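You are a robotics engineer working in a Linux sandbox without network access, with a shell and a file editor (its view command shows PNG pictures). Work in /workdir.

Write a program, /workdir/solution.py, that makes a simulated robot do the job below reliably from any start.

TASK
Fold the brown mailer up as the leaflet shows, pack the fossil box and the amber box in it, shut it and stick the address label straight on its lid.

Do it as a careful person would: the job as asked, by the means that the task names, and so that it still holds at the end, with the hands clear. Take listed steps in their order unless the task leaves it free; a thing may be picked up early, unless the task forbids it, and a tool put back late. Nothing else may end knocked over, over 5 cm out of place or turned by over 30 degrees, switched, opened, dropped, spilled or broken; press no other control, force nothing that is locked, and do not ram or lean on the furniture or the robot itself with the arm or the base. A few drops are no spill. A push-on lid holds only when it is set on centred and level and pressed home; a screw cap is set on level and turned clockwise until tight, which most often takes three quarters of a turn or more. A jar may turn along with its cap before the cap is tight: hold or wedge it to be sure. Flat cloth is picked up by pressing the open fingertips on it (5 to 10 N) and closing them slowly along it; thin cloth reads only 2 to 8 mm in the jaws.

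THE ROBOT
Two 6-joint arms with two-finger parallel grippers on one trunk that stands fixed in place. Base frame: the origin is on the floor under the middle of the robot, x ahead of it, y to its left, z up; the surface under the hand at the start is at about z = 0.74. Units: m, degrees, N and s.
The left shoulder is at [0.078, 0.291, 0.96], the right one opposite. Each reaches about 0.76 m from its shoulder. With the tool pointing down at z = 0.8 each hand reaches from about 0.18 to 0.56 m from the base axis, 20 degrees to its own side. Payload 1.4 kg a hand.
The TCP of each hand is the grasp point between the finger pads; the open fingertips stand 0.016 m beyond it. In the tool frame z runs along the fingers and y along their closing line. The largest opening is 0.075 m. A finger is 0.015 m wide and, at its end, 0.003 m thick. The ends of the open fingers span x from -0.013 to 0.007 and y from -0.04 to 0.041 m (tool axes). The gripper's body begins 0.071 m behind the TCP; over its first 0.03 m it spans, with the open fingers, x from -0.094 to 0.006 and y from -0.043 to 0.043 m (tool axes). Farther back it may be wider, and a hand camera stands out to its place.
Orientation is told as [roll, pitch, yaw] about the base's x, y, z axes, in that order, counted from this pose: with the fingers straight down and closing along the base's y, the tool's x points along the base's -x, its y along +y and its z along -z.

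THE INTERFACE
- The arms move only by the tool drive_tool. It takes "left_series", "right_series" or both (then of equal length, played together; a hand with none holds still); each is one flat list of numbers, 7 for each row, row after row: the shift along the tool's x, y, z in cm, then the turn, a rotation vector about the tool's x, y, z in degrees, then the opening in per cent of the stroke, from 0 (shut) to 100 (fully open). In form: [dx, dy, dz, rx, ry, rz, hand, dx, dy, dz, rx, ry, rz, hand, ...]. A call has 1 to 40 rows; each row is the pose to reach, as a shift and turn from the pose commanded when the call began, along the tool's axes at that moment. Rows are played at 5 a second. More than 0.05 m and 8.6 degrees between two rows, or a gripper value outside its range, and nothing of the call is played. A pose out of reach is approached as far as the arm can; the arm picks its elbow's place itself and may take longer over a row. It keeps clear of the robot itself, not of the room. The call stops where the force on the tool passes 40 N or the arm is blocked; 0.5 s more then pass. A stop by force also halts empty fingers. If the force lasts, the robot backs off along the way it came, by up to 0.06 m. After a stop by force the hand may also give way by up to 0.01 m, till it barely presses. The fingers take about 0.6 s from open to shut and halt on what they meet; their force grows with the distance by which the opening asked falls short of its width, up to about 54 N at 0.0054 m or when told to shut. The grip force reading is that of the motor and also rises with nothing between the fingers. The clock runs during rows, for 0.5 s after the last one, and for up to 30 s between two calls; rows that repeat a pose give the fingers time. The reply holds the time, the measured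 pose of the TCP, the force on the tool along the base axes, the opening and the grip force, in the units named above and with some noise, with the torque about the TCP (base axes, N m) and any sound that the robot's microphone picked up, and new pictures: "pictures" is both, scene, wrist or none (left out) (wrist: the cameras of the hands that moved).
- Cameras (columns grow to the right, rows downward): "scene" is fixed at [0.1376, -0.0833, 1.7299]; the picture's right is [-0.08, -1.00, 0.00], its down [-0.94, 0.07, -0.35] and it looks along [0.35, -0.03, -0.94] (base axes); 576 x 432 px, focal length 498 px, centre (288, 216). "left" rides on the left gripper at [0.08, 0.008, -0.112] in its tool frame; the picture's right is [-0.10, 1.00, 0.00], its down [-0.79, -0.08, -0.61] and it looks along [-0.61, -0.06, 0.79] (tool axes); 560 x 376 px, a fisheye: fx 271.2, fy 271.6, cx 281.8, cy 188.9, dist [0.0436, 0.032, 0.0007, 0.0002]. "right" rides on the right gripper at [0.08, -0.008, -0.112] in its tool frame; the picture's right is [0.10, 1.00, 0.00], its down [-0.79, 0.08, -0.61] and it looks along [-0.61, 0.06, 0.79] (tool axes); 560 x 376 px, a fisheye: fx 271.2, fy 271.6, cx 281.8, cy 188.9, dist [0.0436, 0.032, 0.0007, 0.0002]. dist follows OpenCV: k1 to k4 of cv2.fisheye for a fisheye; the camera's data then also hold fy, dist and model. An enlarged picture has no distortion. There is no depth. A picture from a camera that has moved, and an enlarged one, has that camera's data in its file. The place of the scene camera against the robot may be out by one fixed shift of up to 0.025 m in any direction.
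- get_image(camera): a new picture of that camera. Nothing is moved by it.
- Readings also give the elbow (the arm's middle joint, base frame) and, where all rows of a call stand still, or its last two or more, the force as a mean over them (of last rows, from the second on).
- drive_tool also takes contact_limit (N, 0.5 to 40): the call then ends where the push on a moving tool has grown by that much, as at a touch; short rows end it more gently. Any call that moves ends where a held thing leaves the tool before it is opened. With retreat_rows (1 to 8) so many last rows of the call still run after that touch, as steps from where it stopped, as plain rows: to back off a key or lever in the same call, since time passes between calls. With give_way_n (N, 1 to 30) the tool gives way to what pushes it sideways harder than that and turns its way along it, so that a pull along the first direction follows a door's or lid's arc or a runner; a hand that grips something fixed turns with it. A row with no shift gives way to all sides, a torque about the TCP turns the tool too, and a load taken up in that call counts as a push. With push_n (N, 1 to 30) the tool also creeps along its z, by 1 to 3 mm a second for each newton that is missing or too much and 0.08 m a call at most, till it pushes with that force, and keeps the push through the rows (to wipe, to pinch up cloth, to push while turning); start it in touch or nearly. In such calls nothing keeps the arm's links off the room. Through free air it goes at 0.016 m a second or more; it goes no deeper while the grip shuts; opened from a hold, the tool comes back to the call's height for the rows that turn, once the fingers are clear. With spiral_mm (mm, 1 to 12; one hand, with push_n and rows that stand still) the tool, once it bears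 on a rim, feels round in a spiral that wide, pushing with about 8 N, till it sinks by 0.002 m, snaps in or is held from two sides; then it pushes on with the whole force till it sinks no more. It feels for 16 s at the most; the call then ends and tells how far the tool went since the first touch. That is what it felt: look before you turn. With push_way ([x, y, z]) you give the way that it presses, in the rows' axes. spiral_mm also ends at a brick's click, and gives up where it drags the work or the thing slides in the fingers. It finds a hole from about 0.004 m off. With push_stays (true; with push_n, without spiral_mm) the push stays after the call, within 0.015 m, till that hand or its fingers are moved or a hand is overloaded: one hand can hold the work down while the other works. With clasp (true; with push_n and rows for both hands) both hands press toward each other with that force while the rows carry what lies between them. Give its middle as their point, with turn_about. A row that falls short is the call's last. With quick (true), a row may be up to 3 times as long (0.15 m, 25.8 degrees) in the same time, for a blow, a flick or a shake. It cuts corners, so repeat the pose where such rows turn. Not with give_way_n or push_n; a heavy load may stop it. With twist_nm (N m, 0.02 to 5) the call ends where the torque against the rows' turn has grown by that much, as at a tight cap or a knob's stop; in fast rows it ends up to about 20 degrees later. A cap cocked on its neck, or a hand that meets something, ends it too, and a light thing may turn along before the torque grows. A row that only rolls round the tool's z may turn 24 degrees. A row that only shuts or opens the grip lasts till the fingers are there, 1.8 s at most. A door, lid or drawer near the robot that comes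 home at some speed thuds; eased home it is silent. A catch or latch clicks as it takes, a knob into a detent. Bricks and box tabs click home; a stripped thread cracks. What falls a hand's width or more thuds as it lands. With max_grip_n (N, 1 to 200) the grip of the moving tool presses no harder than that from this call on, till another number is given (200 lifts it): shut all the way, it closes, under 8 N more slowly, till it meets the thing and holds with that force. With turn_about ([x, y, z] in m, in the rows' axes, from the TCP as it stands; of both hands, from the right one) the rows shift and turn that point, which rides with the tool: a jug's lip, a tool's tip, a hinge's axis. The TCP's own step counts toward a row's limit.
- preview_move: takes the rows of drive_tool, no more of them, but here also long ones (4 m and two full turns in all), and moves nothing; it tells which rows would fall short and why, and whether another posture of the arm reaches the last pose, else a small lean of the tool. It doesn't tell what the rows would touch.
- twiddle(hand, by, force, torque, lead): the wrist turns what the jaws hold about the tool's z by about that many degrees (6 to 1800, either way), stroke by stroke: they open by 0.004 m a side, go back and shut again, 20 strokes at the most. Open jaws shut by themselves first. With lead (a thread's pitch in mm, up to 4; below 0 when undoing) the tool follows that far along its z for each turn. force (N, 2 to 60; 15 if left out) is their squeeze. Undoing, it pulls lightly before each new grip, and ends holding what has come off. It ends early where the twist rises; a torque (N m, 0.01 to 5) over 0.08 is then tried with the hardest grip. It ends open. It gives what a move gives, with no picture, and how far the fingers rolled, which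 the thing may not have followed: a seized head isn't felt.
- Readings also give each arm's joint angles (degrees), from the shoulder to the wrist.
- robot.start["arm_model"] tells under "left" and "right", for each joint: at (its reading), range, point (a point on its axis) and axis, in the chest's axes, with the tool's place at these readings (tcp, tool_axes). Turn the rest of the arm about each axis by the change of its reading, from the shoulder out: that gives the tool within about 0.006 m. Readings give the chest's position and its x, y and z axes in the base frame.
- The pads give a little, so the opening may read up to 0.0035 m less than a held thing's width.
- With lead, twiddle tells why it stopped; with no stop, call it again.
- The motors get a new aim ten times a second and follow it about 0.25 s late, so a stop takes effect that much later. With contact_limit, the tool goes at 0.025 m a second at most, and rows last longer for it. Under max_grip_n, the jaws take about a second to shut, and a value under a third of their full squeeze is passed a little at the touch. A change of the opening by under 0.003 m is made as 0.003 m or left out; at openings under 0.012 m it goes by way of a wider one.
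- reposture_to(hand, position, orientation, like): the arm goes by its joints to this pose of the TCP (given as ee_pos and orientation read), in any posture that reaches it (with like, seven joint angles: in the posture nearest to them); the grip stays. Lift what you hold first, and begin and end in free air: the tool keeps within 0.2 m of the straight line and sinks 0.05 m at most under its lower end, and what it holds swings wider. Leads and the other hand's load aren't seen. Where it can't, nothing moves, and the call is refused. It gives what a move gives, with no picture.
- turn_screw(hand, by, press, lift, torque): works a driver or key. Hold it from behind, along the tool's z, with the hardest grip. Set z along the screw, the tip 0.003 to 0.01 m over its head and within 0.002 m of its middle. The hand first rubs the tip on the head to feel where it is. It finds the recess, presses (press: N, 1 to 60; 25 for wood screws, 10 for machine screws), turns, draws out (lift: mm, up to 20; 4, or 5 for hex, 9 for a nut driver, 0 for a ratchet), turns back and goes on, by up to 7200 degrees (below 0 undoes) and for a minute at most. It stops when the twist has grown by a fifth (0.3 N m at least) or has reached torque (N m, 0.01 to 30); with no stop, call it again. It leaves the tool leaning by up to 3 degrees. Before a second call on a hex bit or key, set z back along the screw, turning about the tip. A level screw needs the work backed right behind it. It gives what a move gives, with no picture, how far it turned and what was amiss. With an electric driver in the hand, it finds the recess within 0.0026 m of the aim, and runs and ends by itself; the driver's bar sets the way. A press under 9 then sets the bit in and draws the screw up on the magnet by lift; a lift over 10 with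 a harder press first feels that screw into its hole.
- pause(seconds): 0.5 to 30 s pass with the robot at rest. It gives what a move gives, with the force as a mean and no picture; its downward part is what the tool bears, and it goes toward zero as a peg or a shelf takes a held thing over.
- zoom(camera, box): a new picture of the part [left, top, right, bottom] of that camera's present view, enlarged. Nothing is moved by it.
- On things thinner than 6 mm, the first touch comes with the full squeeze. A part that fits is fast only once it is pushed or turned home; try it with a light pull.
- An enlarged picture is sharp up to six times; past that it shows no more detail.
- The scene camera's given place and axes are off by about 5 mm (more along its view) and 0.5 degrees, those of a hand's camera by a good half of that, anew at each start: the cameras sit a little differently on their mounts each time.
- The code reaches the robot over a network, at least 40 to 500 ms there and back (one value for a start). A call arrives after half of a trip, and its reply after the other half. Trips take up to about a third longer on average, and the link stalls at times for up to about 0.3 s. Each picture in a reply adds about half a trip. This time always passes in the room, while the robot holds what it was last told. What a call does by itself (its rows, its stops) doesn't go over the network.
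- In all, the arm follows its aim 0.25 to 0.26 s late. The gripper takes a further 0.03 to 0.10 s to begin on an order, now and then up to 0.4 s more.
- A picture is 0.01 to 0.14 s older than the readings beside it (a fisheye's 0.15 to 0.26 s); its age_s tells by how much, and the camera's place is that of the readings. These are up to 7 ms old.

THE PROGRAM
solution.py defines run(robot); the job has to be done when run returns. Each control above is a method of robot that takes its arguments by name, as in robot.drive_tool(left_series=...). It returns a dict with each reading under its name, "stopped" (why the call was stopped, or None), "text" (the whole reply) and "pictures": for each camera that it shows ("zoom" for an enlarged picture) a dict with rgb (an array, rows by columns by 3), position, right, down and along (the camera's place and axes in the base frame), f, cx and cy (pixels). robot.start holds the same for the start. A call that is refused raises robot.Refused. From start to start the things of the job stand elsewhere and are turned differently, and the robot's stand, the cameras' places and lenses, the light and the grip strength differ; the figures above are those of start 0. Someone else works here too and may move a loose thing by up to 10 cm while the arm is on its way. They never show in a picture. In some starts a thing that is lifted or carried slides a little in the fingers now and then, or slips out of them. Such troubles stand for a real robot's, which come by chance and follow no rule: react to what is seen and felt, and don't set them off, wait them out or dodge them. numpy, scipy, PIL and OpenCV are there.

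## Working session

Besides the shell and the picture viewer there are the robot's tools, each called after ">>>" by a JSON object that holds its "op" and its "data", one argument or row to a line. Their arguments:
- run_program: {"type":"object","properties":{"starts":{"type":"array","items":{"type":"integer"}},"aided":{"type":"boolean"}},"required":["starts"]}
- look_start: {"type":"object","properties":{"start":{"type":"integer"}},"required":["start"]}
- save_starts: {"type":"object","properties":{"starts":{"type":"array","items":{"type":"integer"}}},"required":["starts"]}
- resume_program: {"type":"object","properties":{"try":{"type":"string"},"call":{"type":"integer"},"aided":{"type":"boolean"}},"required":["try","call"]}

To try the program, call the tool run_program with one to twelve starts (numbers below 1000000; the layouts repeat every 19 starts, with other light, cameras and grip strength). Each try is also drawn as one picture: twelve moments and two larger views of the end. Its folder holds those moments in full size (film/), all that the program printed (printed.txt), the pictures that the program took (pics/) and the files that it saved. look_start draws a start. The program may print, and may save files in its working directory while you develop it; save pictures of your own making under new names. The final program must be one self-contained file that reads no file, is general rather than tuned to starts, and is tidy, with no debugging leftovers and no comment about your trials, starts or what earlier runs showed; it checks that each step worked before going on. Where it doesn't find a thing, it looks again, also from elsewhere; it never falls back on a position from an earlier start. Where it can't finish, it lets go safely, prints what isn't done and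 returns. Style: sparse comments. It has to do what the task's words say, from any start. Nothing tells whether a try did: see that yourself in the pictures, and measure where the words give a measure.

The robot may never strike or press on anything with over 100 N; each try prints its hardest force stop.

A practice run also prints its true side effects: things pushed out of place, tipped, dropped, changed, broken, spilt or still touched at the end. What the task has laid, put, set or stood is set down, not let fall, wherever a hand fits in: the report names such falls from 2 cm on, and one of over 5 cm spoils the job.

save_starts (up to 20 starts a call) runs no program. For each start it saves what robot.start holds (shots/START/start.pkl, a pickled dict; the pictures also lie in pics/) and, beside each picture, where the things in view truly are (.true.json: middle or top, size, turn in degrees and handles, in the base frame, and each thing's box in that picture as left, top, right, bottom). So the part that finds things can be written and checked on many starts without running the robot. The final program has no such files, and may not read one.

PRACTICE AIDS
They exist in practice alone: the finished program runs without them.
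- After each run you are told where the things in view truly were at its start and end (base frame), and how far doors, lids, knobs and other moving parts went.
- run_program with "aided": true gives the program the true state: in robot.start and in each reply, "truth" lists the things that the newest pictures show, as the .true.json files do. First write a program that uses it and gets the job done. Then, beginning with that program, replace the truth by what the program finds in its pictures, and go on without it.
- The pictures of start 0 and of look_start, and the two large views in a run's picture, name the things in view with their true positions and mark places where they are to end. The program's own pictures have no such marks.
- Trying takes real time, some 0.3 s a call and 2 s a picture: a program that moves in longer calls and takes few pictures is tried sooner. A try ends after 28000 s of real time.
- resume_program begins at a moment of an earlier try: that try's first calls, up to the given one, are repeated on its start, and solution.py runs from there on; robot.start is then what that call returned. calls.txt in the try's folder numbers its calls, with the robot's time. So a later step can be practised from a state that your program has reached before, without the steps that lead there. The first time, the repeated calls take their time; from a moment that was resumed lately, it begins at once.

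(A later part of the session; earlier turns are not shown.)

```bash
cd /workdir && cat core.py dev.py
```

```text
LEFT,RIGHT=1,-1;HAND={LEFT:'left',RIGHT:'right'}
DOWN=np.diag([-1.,1,-1]);JI=[0,1,3,4,5,6]
STIFF=np.array([80,80,80,10,10,10.])
FLEX=rad([.06,.05,.07,.5,.3,.2]);PLAY=rad([-.19,-.05,-.05,0,-.1,-.1]);QMID=np.array([0,.7,1.5,.7,1.57,0])
ARM_SIGMA=np.r_[rad([1.8]*6),rad([.8]*6),FLEX*.7,rad([.3,.25,.25,.4,.35,.35]),[.7]*3,[1.]*3]
SCENE,CREASES,THING,STATES=slice(3,9),slice(69,85),85,88;ARM={LEFT:9,RIGHT:39}
class Trouble(Exception):
    """A move or a look went wrong."""
class Kin:
    def __init__(s,m):
        chest=np.array([0,0,960.])
        s.at=rad(m['at'])[JI]; s.lim=rad(m['range'])[JI]
        s.pt=np.array(m['point'])[JI]*1000+chest; s.ax=unit(np.array(m['axis'])[JI])
        U,_,V=np.linalg.svd(np.array(m['tool_axes']).T); s.T=frame(U@V,np.array(m['tcp'])*1000+chest)
    def fk(s,q):
        R=np.eye(3);t=np.zeros(3);P=[];A=[]
        for pt,ax,Ri in zip(s.pt,s.ax,Rv(s.ax*(q-s.at)[:,None])):
            P.append(R@pt+t);A.append(R@ax);t=t+R@(pt-Ri@pt);R=R@Ri
        return frame(R,t)@s.T,np.array(P),np.array(A)
    def solve(s,T):
        """Joint angles for tool poses, in closed form."""
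        T0,pt,ax=s.fk(rad([0,0,90,0,90,0]));centre=np.array([pt[4,0],*pt[5,1:]]);upper,fore=(pt[2:4]-pt[1:3])[:,::2]@[1,1j]
        w=T[...,:3,:3]@app(inv(T0),centre)+T[...,:3,3]-pt[0];heading=np.arctan2(w[...,1],w[...,0])
        x,z=(Rv(-UP*heading.reshape(-1,1)).reshape(T[...,:3,:3].shape)@T[...,:3,k,None] for k in(0,2));x,z=x[...,0],z[...,0]
        pitch=np.arctan2(-z[...,2],z[...,0]);down=np.stack([-np.sin(pitch),0*pitch,-np.cos(pitch)],-1)
        d=np.hypot(w[...,0],w[...,1])+1j*w[...,2]-(pt[1]-pt[0])[::2]@[1,1j]-(centre[0]-pt[3,0])*np.exp(-1j*pitch)
        bend=np.arccos(np.clip((abs(d)**2-abs(upper)**2-abs(fore)**2)/2/abs(upper*fore),-1,1))
        q2=np.angle(upper/d*(1+abs(fore/upper)*np.exp(-1j*bend)));q3=bend-np.angle(upper/fore)
        return np.stack([heading*ax[0,2],q2,q3+np.pi/2,pitch-q2-q3,np.pi/2+np.arcsin(np.clip(z[...,1],-1,1))*ax[4,2],np.arctan2(dot(np.cross(down,x),z),dot(down,x))[...,0]*ax[5,0]],-1)
    def room(s,q):
        """Roughly how many mm the tool is from a joint's limit or the arm's full stretch."""
        return np.minimum(3*np.degrees(np.minimum(q-s.lim[:,0],s.lim[:,1]-q).min(-1)),510*(.995-np.cos(q[...,2]/2-rad(7))))
    def within(s,q,margin):
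        low=np.maximum(s.lim[:,0],rad([-180,-180,28,-180,-180,-180]));return np.clip(q,low+rad(margin),s.lim[:,1]-rad(margin))
    def ik(s,T,q=None):
        q=s.solve(T) if q is None else q.copy()
        for _ in range(15):
            T0,P,A=s.fk(q);J=np.vstack([np.cross(A,T0[:3,3]-P).T,A.T*200])
            e=np.r_[T[:3,3]-T0[:3,3],rv(T[:3,:3]@T0[:3,:3].T)*200]
            if np.abs(e).max()<.01:break
            d=np.linalg.solve(J.T@J+10*np.eye(6),J.T@e);q=s.within(q+d*min(1,.4/np.abs(d).max()),-4)
        return q,norm(e)<15
    def loads(s,q,p,F):
        T,P,A=s.fk(q);g=np.zeros(6)
        for m,c,k in((1.2,(P[1]+P[2])/2,2),(1,(P[2]+P[3])/2,3),(.45,P[3]*.3+P[4]*.7,4),(.4,P[5],5),(.7,app(T,[-40,0,-90]),6)):
            g[:k]-=np.cross(A[:k],c-P[:k])[:,2]*m*.0098
        return g,np.cross(A,p-P)@F/1000
def tipoff(g,side): return np.array([-2,side*g/2,16.])
class P:
    """A fingertip's place (side 0: between both), the tool's rotation, the opening, and the force to press with."""
    def __init__(s,p,R,g=0,side=0,F=(0,0,0)): s.p=np.array(p,float);s.R=R;s.g=g;s.side=side;s.F=np.array(F,float)
    def T(s): return frame(s.R,s.p-s.R@tipoff(s.g,s.side))
    def moved(s,M): return P(app(M,s.p),M[:3,:3]@s.R,s.g,s.side,M[:3,:3]@s.F)
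    def on(s,side): return s.but(p=app(s.T(),tipoff(s.g,side)),side=side)
    def at(s,T): return s.but(p=app(T,tipoff(s.g,s.side)),R=T[:3,:3])
    def to(s,o,t): return P(s.p+(o.p-s.p)*t,s.R@Rv(rv(s.R.T@o.R)*t),s.g+(o.g-s.g)*t,o.side,s.F+(o.F-s.F)*t)
    def but(s,d=0,**k): return P(**{**vars(s),'p':s.p+d,**k})
    def slack(s): return s.but(F=(0,0,0))
def W(h,p,o,g=0,side=0,F=(0,0,0)):
    """A pose of the left hand with o = yaw, pitch and roll, mirrored for the right one."""
    m=np.array([1,h,1]);return P(m*p,Rz(h*o[0])@Rx(h*o[2])@Ry(-o[1])@DOWN,g,h*side,m*F)
def screws(A,Pt,C): return np.vstack([(np.cross(A,C[:3,3]-Pt)@C[:3,:3]).T,(A@C[:3,:3]).T*200])
def shifts(A,C): return np.vstack([(A@C[:3,:3]).T,np.zeros((3,len(A)))])
class Arm:
    """One soft arm: where its tool truly is, and what to command for a wanted pose and force."""
    def __init__(s,h,start,x):
        s.name=HAND[h];s.K=Kin(start['arm_model'][s.name]);s.x=x;s.dir=np.zeros(6);s.tau=np.zeros(6);s.read(start)
        s.goal=P([0,0,0],DOWN,min(s.w,75));s.cmd=s.Tr;s.here();s.lag=np.tile(rad([.28,.85,.65,.55,.45,.45]),(2,1))
        s.mount=inv(s.Tr)@Cam(start['pictures'][s.name]).T;s.mount[:3,3]=80,8*h,-112
    def read(s,r):
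        s.Tr=frame(Rot.from_euler('xyz',r[s.name+'_orientation'],degrees=True).as_matrix()@DOWN,np.array(r[s.name+'_ee_pos'])*1000)
        s.w=r[s.name+'_gripper_width']*1000;s.q=s.K.ik(s.Tr,rad(r[s.name+'_joint angles'])[JI])[0]
    def slip(s,q):
        """True minus read joint angles, their derivative by the calibration, and the torques of the wanted force."""
        g,t=s.K.loads(q,s.goal.p,s.goal.F);B=np.hstack([np.diag(v) for v in(np.ones(6),q-QMID,g-t,np.ones(6))])
        return B@s.x[:24]+FLEX*(g-t)+PLAY*s.dir,B,t
    def pose(s): return s.K.fk(s.q+s.slip(s.q)[0])
    def here(s): s.qt=s.q+s.slip(s.q)[0];s.goal=s.goal.at(s.pose()[0])
    def force(s):
        T,Pt,A=s.pose();p=s.goal.at(T).p;J=np.cross(A,p-Pt)
        return s.goal.F+np.linalg.solve(J.T@(J/STIFF[:,None])/1000,s.goal.p-p)
    def camera(s):
        T,Pt,A=s.pose();tip=frame(p=[0,0,16]);C=T@tip@twist(s.x[24:])@inv(tip)@s.mount;R=T[:3,:3]
        return C,np.c_[screws(A,Pt,C)@s.slip(s.q)[1],shifts(R.T,C),screws(R.T,app(T,[0,0,16]),C)/200]
    def aim(s,w):
        q,ok=s.K.ik(w.T(),s.qt);s.goal=w;t=s.slip(q)[2]
        if not ok:raise Trouble(f'{w.p.round()} is out of reach for the {s.name} arm')
        s.dir=np.clip(s.dir+(q-s.qt+.15*(t-s.tau)/STIFF)/rad(.1),-1,1);s.qt=q;s.tau=t
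        d,_,t=s.slip(q-s.slip(q)[0]);s.qd=q-d
        return s.K.fk(s.K.within(s.qd+s.dir*np.where(s.dir>0,*s.lag)+t/STIFF,.5))[0]
def named(h,**ang): return {(k if k in PANELS else k+'LR'[h<0]):a for k,a in ang.items()}
def listed(path): return path if isinstance(path,list) else[path]
def shortened(last,rows):
    """Splits the rows that step farther than the robot allows."""
    out={h:[] for h in rows}
    for row in zip(*rows.values()):
        steps=[inv(last[h])@T for h,(T,_) in zip(rows,row)];n=int(max(max(norm(D[:3,3])/48,norm(rv(D[:3,:3]))/rad(8.3)) for D in steps))+1
        for h,D,(T,w) in zip(rows,steps,row):out[h]+=[(last[h]@frame(Rv(rv(D[:3,:3])*t),D[:3,3]*t),w) for t in np.arange(1,n+1)/n];last[h]=T
    return out
class Rig:
    """The robot, with one Kalman filter for the mailer, its creases, the thing in view, the scene camera and both arms' errors."""
    def __init__(s,robot):
        s.r=robot;s.x=np.zeros(STATES);s.P=np.diag(np.r_[1,1,1,[14]*3,[1.7]*3,ARM_SIGMA,ARM_SIGMA,[.3]*16,1,1,1]**2)
        s.A={h:Arm(h,robot.start,s.x[k:k+30]) for h,k in ARM.items()};s.eye=Cam(robot.start['pictures']['scene'])
        s.fixed=set();s.holding={};s.clicks=0;s.obstacles=[];s.edge=0;s.foot=TABLE
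    @property
    def M(s): return frame(Rv(UP*s.x[2]),[*s.x[:2],TABLE])
    @property
    def ang(s): return dict(zip(HINGES,s.x[CREASES]))
    def angle(s,h,name): return s.ang[name if name in PANELS else name+'LR'[h<0]]
    def place(s,thing): return frame(Rv(UP*s.x[THING+2]),[*s.x[THING:THING+2],s.foot]) if thing else s.M
    def scene(s): return s.eye.T@twist(s.x[SCENE])
    def now(s,h): return s.A[h].goal.moved(inv(s.M))
    def tip(s,h): a=s.A[h];return app(inv(s.M)@a.pose()[0],tipoff(a.w,a.goal.side))
    def force(s,h): return s.M[:3,:3].T@s.A[h].force()
    def wait(s,seconds): s.r.pause(seconds=seconds)
    def assume(s,k,values,sd):
        k=k+np.arange(len(values));s.x[k]=values;s.P[k]=0;s.P[:,k]=0;s.P[k,k]=np.square(sd)
    def expect(s,sd,h=LEFT,**ang):
        for name,a in named(h,**ang).items():s.assume(CREASES.start+HINGES.index(name),[a],sd)
    def fix(s,h=LEFT,**ang): s.expect(.05,h,**ang);s.fixed=s.fixed|set(named(h,**ang))
    def expect_thing(s,x,y,yaw,foot): s.assume(THING,[x,y,yaw],[6,6,.1]);s.foot=foot
    def doubt(s,mm): s.P[:3,:3]+=np.diag([mm,mm,mm/100])**2
    def fit(s,cam,C,Jc,loose,thing):
        """Fits the mailer or a thing to a picture and updates the filter; returns the share of its outline that was found."""
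        O=s.place(thing);k=THING if thing else 0;n=7 if thing else 22;J=np.zeros((n,STATES));y0=np.zeros(n);extra=np.r_[[25.]*6,np.zeros(n-6)]
        J[:6]=Jc;J[:6,k:k+2]=shifts(np.eye(3)[:2],C);J[:6,k+2:k+3]=screws(UP[None],O[:3,3],C)
        if not thing:
            free=np.array([name not in s.fixed for name in HINGES]);J[6:,CREASES]=np.eye(16);y0[6:]=s.x[CREASES];extra[6:]=2*free-.2;s.P[CREASES,CREASES]+=np.diag(free*.3)
        spread=lambda:J@s.P@J.T+np.eye(n)*.25;S=spread()+np.diag(extra)
        y,H,hits,share=fit_thing(cam,inv(C)@O,y0,S,thing) if thing else fit_mailer(cam,inv(C)@O,y0,S)
        if hits<15 or share<.27:return 0
        pull=(H+inv(S))@(y-y0)
        for i in range(8):
            S=spread();dy=np.linalg.solve(H+inv(S),pull)
            if dy[:6]@inv(S[:6,:6])@dy[:6]<9:break
            s.P+=np.diag(loose**2)*1.6**i
        S=spread();dy=np.linalg.solve(H+inv(S),pull);G=s.P@J.T@inv(S);s.x+=G@dy;s.P-=G@(S-inv(H+inv(S)))@G.T;s.P=(s.P+s.P.T)/2
        return share
    def picture(s,camera): return Cam(s.r.get_image(camera=camera)['pictures'][camera])
    def look(s,h,thing=None):
        k=ARM[h];C,Ja=s.A[h].camera();J=np.zeros((6,STATES));J[:,k:k+30]=-Ja;loose=np.zeros(STATES);loose[k:k+30]=ARM_SIGMA*np.repeat([.05,.1,.2,.7,.3],6)
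        return s.fit(s.picture(HAND[h]),C,J,loose,thing)
    def survey(s,thing=None):
        half=np.array([4,3])*(16.25 if thing else 32.5);middle=app(inv(s.scene())@s.place(thing),(0,0,0) if thing else(40,0,30))
        u=np.clip(s.eye.px(middle),half,s.eye.rgb.shape[1::-1]-half);cam=Cam(s.r.zoom(camera='scene',box=np.r_[u-half,u+half].tolist())['pictures']['zoom'])
        C=s.scene()@inv(s.eye.T)@cam.T;J=np.zeros((6,STATES));loose=np.zeros(STATES);k=THING if thing else 0;loose[k:k+3]=1.5,1.5,rad(.7);axes=s.eye.T[:3,:3].T
        J[:,SCENE]=-np.hstack([shifts(axes,C),screws(axes,s.eye.T[:3,3],C)/200]);return s.fit(cam,C,J,loose,thing)
    def check_mount(s,h):
        a=s.A[h];place,error,score=camera_place(Cam(s.r.zoom(camera=a.name,box=[175,70,390,285])['pictures']['zoom']),a.mount,a.w)
        if error<1.5 and score>.25:a.mount[:3,3]=place
    def play(s,rows,**options):
        """Drives rows of (commanded pose, wanted pose) for each hand."""
        while all(rows.values()):
            rows=shortened({h:s.A[h].cmd for h in rows},rows)
            series={HAND[h]+'_series':[float(v) for T,w in R[:40] for D in[inv(s.A[h].cmd)@T] for v in(*D[:3,3]/10,*np.degrees(rv(D[:3,:3])),np.clip(w.g/.75,0,100))] for h,R in rows.items()}
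            reply=s.r.drive_tool(**series,**options);text=reply['text'];s.clicks+=''.join(re.findall('heard:.*',text)).count('click')
            for a in s.A.values():a.read(reply)
            for h,R in rows.items():
                a=s.A[h];a.cmd,a.goal=R[:40][-1];rows[h]=R[40:]
                if reply['stopped'] or f'{a.name} hand out of reach' in text:a.cmd=a.Tr;a.goal=a.goal.slack();a.here()
                if 'left the tool' in text:rows[h]=R[int(re.search(r'row (\d+)',text)[1])-1:]
            if 'left the tool' not in text and(reply['stopped'] or 'out of reach' in text):raise Trouble(reply['stopped'] or 'a hand could not get to its pose')
    def go(s,paths,step=30,hold=0,free=0,**options):
        """Moves hands through poses in the mailer's frame; free > 0 says that they end in the air, to learn the joints' lag."""
        paths={h:[w.moved(s.M) for w in listed(path)] for h,path in paths.items()};legs=list(zip(*paths.values()));rows={h:[] for h in paths}
        for k,leg in enumerate(legs):
            pairs=[((rows[h][-1] if k else s.A[h].goal).on(w.side),w) for h,w in zip(paths,leg)]
            n=int(np.ceil(max(max(1,norm(w.p-v.p)/step,np.degrees(norm(rv(v.R.T@w.R)))/5.5,norm(w.F-v.F)/2.5,norm(w.T()[:3,3]-v.T()[:3,3])/32) for v,w in pairs)))
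            last=k==len(legs)-1;times=np.r_[1:n,[n-.35,n-.1] if last and step>10 else[],[n]*(1+hold*last)]/n
            for h,(v,w) in zip(paths,pairs):rows[h]+=[v.to(w,t) for t in times]
        for h in paths:
            a=s.A[h];k=ARM[h]+18+np.arange(6);keep=np.exp(-norm(a.K.solve(rows[h][-1].T())-a.qt)/.6)
            s.x[k]*=keep;s.P[k]*=keep;s.P[:,k]*=keep;s.P[k,k]+=ARM_SIGMA[18:24]**2*(1-keep**2)
        try:
            plans={h:copy(s.A[h]) for h in paths};rows={h:[(plans[h].aim(w),w) for w in R] for h,R in rows.items()}
            for h,plan in plans.items():a=s.A[h];a.dir,a.qt,a.qd,a.tau=plan.dir,plan.qt,plan.qd,plan.tau
            s.play(rows,**options)
        except(Trouble,s.r.Refused) as error:
            for h in paths:s.holding.pop(h,None);s.A[h].qt=s.A[h].K.solve(s.A[h].goal.T())
            raise Trouble(str(error)) from None
        for h in paths:
            a=s.A[h];a.lag+=np.array([a.dir==1,a.dir==-1])*(a.qd-a.q)*a.dir*free
    def move(s,h,path,**options): s.go({h:path},**options)
    def arc(s,h,path):
        """Leads up to a path from above, along a line that is straight in the joints."""
        K=s.A[h].K;path=listed(path);start=s.now(h).slack();up,over=(w.but(UP*max(130-w.p[2],5)) for w in(start,path[0]))
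        q0,q1=(K.within(K.solve(w.moved(s.M).T()),6) for w in(up,over));s.holding.pop(h,None)
        return [start.but(UP*4)]+[(over if t else up).at(inv(s.M)@K.fk(q0+(q1-q0)*t)[0]) for t in np.arange(7)/6]+path
    def swing(s,h,path,**options): s.go({h:s.arc(h,path)},**options)
    def aside(s,*hands):
        out={h:W(h,(200,560,950),(30,15,0),40).moved(inv(s.M)) for h in hands or HAND}
        paths={h:s.arc(h,w) for h,w in out.items() if norm(s.now(h).p-w.p)>20}
        if paths:s.go(paths)
    def check_pinch(s,h,least=1,most=6):
        if not least<s.A[h].w<most:raise Trouble(f'the fingers hold {s.A[h].w:.1f} mm')
class Rehearsal(Rig):
    """Notes the poses that steps would go through, and moves nothing."""
    def __init__(s,b):
        vars(s).update(vars(b),x=b.x.copy(),P=b.P.copy(),A={h:copy(a) for h,a in b.A.items()},holding=dict(b.holding))
        s.poses={h:[b.now(h)]*(h in b.holding) for h in HAND}
    def go(s,paths,**options):
        for h,path in paths.items():s.poses[h]+=listed(path);s.A[h].goal=s.poses[h][-1].moved(s.M)
    def arc(s,h,path): s.holding.pop(h,None);return path
    def tip(s,h): return s.now(h).p
    def force(s,h): return s.now(h).F
    def look(s,*_): return 1
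    survey=wait=aside=check_pinch=look
def ring(x,y,z): return densify([(*p,z) for p in((x[0],y[0]),(x[1],y[0]),(x[1],y[1]),(x[0],y[1]),(x[0],y[0]))],22)
HULL=np.vstack([ring((-94,6),(-43,43),z) for z in(-55,-101)]+[ring((-80,-8),(-36,36),z) for z in(-135,-170)]+[ring((72,98),(-22,22),z) for z in(-100,-128)]+[[(x,y,z) for x,z in((-95,-40),(-60,-28),(4,-25)) for y in(-25,25)]])
def block(O,x,y,z): return inv(O@frame(p=np.mean([x,y,z],1))),np.ptp([x,y,z],axis=1)/2
TRUNK=[block(np.eye(4),(-300,175),(-600,600),(0,860))]+[block(np.eye(4),(-300,190),(h*200,h*400),(0,930)) for h in HAND]
def gap(points,blocks):
    """The least distance of some points from any of these blocks, below 0 inside."""
    points=np.moveaxis(points,-1,0).astype('f4',order='C');least=np.inf
    for O,half in blocks:
        x,y,z=(abs(np.tensordot(row[:3],points,1)+row[3])-size for row,size in zip(O[:3].astype('f4'),half.astype('f4')))
        least=np.minimum(least,np.maximum(np.maximum(x,y),z).min(-1))
    return least
def ease(b,h,path,blocks=()):
    """How comfortably a hand takes these poses: the least of its clearance and its joints' room, 36 mm at most."""
    K=b.A[h].K;T=np.array([w.moved(b.M).T() for w in path]);points=np.vstack([app(t,HULL) for t in T])
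    return min(K.room(K.solve(T)).min(),gap(points,[*TRUNK,*blocks]),points[:,2].min()-TABLE,36)
def comfort(b,steps,places):
    """The ease of some steps at each of these places of the mailer, counting what stands around it."""
    trial=Rehearsal(b)
    for step in steps:step(trial)
    M=np.array([frame(Rv(UP*yaw),[x,y,TABLE]) for x,y,yaw in places]);carry=lambda points,M:points@M[:,:3,:3].transpose(0,2,1)+M[:,None,:3,3]
    T=fold(b.ang);rim=np.vstack([app(T[n],densify([(*p,0) for p in PANELS[n][3]],20)) for n in NAMES]);cloud=[rim*[1,.95,1]]
    worst=np.minimum(places[:,0]-b.edge-70,36)
    for h,poses in trial.poses.items():
        if poses:K=b.A[h].K;worst=np.minimum(worst,K.room(K.solve(M[:,None]@np.array([w.T() for w in poses]))).min(1))
        cloud+=[app(w.T(),HULL) for w in poses]+[[w.on(side).p for side in HAND] for w in poses]
    cloud=np.vstack(cloud);cloud=cloud[np.unique(np.round(cloud/12),axis=0,return_index=True)[1]];cloud=cloud[(cloud[:,2]<210)&(norm(cloud[:,:2],axis=1)>110)]
    for i in np.array_split(np.flatnonzero(worst>-20),20):
        worst[i]=np.min([worst[i],gap(carry(cloud,M[i]),b.obstacles)+12,gap(carry(cloud[cloud[:,2]>20],M[i]),TRUNK)],0) if len(i) else[]
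    return np.maximum(worst,-30)
def best_place(b,steps,later=()):
    """The worth of the best place of the mailer for some steps, and that place."""
    grid=np.stack(np.meshgrid(range(258,472,12),range(-140,161,20),rad(range(-42,43,6)),indexing='ij'),-1);places=grid.reshape(-1,3)
    worth=np.minimum(comfort(b,steps,places),27);around=uniform_filter(worth.reshape(grid.shape[:3]),3,mode='constant').ravel()
    worth=(worth+np.minimum(around,worth))/2-norm((places-b.x[:3])*[1,1,120],axis=1)/50;top=np.argsort(-worth)[:150]
    if later:worth[top]+=.4*np.minimum(comfort(b,later,places[top]),24)
    k=top[worth[top].argmax()];return worth[k],places[k]
# development harness (not part of the final program)
import pickle,base64,traceback,sys,time
np.set_printoptions(precision=1,suppress=True,linewidth=200)
TRUE_NAMES={'front wall':'front','back wall':'back','lid':'lid','tuck flap':'tuck',**{f'{a} {b}':c+a[0].upper() for a in('left','right') for b,c in(('front ear','earF'),('back ear','earB'),('lid wing','wing'),('outer wall','outer'),('wall top','top'),('inner wall','inner'))}}
class Dev:log=open('log.txt','w');now={};pics=();n=0;clock=0;until=None;split=False;ck=None
def LOG(*a):print(*a,file=Dev.log,flush=True)
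class Counted:
    def __init__(s,r): s.r_=r;s.start=r.start;s.Refused=r.Refused
    def __getattr__(s,k):
        def f(**a):
            if Dev.n>=Dev.stop:Dev.stop=9999;raise KeyError('stop')
            try:out=getattr(s.r_,k)(**a)
            except s.Refused as e:LOG('   REFUSED',str(e)[:200]);raise
            Dev.n+=1;Dev.clock=out.get('clock',Dev.clock);t=out.get('truth')
            if t and out.get('pictures'):Dev.now={x['name']:x for x in(t['things'] if isinstance(t,dict) else t)}
            ex=[l for l in out['text'].split('\n') if k=='drive_tool' and not l.startswith(('left_','right_','clock','chest','left joints','right joints','truth','stops so far'))]
            if ex:LOG('   TEXT',str(ex)[:230])
            return out
        return f
def truths():return {TRUE_NAMES[k[13:]]:x['now'] for k,x in Dev.now.items() if k[13:] in TRUE_NAMES and 'now' in x}
def caller():
    f=sys._getframe(2);o=[]
    while f and len(o)<2:
        n=f.f_code.co_name
        if n not in('go','move','swing','go','<lambda>','sight','look','survey','attempt','_attempt','<dictcomp>'):o.append(n)
        f=f.f_back
    return '<'.join(o)
def angles(b,all=True):
    t=truths();return ' '.join(f"{k}={a:.0f}"+(f'({t[k]:.0f})' if k in t else '') for k,a in b.ang.items() if max(abs(a),abs(t.get(k,0)))>3 and(k not in b.fixed or abs(a-t.get(k,a))>3))
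_go,_fit,_fm,_ft,_attempt,_best=Rig.go,Rig.fit,fit_mailer,fit_thing,attempt,best_place
def go(s,paths,**k):
    who=caller();pic=any(re.search(p,who) for p in Dev.pics) and not who.startswith('aside')
    if pic and Dev.split and len(paths)==1 and len(listed(*paths.values()))>3 and not sys._getframe(1).f_code.co_name=='swing':
        for w in listed(*paths.values()):go(s,{h:w for h in paths},**k)
        return
    _go(s,paths,**k,**({'pictures':'both'} if pic else{}))
    for h in paths if not who.startswith('aside') else():
        w=s.now(h);LOG('  ',Dev.n,who,HAND[h][0],w.p.round(),'err',s.tip(h)-w.p,'F',s.force(h),'w',round(s.A[h].w,1),*([f'{k}={v:.0f}' for k,v in truths().items() if abs(v)>3 and k not in s.fixed] if pic else[]))
def dumped(f):
    def g(cam,C0,y0,S,*name):
        out=f(cam,C0,y0,S,*name);Dev.hits=out[2:];pickle.dump((cam.raw,C0,y0,S,out[0],name[0] if name else truths()),open(f'fit_{Dev.n:03d}.pkl','wb'));return out
    return g
def fit(s,cam,C,J,loose,thing):
    h=LEFT if J[:,9:39].any() else RIGHT if J[:,39:69].any() else 0;old=s.tip(h) if h else 0;share=_fit(s,cam,C,J,loose,thing);m=Dev.now.get(thing or 'brown mailer');k=THING if thing else 0
    est=np.r_[s.x[k:k+2],np.degrees(s.x[k+2])];err=m and est-[*np.array(m['centre'][:2])*1000,m['yaw']+90]
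    LOG(' L',Dev.n,HAND.get(h,'scene'),'FAILED'*(not share),'%d/%.2f'%Dev.hits,thing or '',est.round(),'err',err if m else '-',*(['tip',s.tip(h)-old] if h else[]),'' if thing else angles(s));return share
def attempt(b,what,step,done=lambda:True,tries=3):
    def loud():
        try:step()
        except Trouble as t:LOG('* TROUBLE',Dev.n,what,':',t,[f.name for f in traceback.extract_tb(t.__traceback__)][1:-1]);raise
    def said():
        ok=done();LOG('*',Dev.n,what,'ok' if ok else 'NOT OK',np.r_[b.x[:2],np.degrees(b.x[2])].round(),angles(b));return ok
    return _attempt(b,what,loud,said,tries)
def best_place(b,steps,later=()):
    t=time.time();w,p=_best(b,steps,later);LOG(' plan',getattr(steps[0],'func',steps[0]).__name__,getattr(steps[0],'keywords',''),b.x[:3]*[1,1,57.3],round(w),(p*[1,1,57.3]).round(),comfort(b,steps,np.array([b.x[:3],p])),round(time.time()-t,1));return w,p
Rig.go,Rig.fit,fit_mailer,fit_thing=go,fit,dumped(_fm),dumped(_ft)
def save(b,k):
    d={n:v for n,v in vars(b).items() if n not in('r','A','eye')};d['A']={h:{n:vars(v) if n in('goal','K') else v for n,v in vars(a).items()} for h,a in b.A.items()}
    d['eye']={n:v for n,v in vars(b.eye).items() if n not in('rgb','feat','raw')};d['at']=k,Dev.n;pickle.dump(d,open(f'ck_{k}.pkl','wb'));LOG('CHECKPOINT',k,'call',Dev.n,'t',Dev.clock,STAGES[k%len(STAGES)].__name__)
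def restore(robot,d):
    mk=lambda c,v:(lambda o:(vars(o).update(v),o)[1])(c.__new__(c));b=mk(Rig,d);b.r=robot;b.eye=mk(Cam,d['eye']);b.eye.rgb=np.zeros((432,576,3));b.A={h:mk(Arm,v) for h,v in d['A'].items()}
    for h,k in ARM.items():a=b.A[h];a.K=mk(Kin,a.K);a.goal=mk(P,a.goal);a.x=b.x[k:k+30]
    return b
def run(robot):
    robot=Counted(robot)
    try:
        if Dev.ck:b=restore(robot,pickle.loads(base64.b64decode(Dev.ck)));first,Dev.n=b.at
        else:b,first=Rig(robot),0
        for k in range(first,Dev.until or len(STAGES)):STAGES[k](b);save(b,k+1)
        LOG('* ALL DONE')
    except Exception as e:LOG('* END',Dev.n,repr(e)[:200],[(f.name,f.lineno) for f in traceback.extract_tb(e.__traceback__)][-4:])
    robot.get_image(camera='scene');LOG('* truth',' '.join(f'{k}={v:.0f}' for k,v in truths().items() if abs(v)>3))
```

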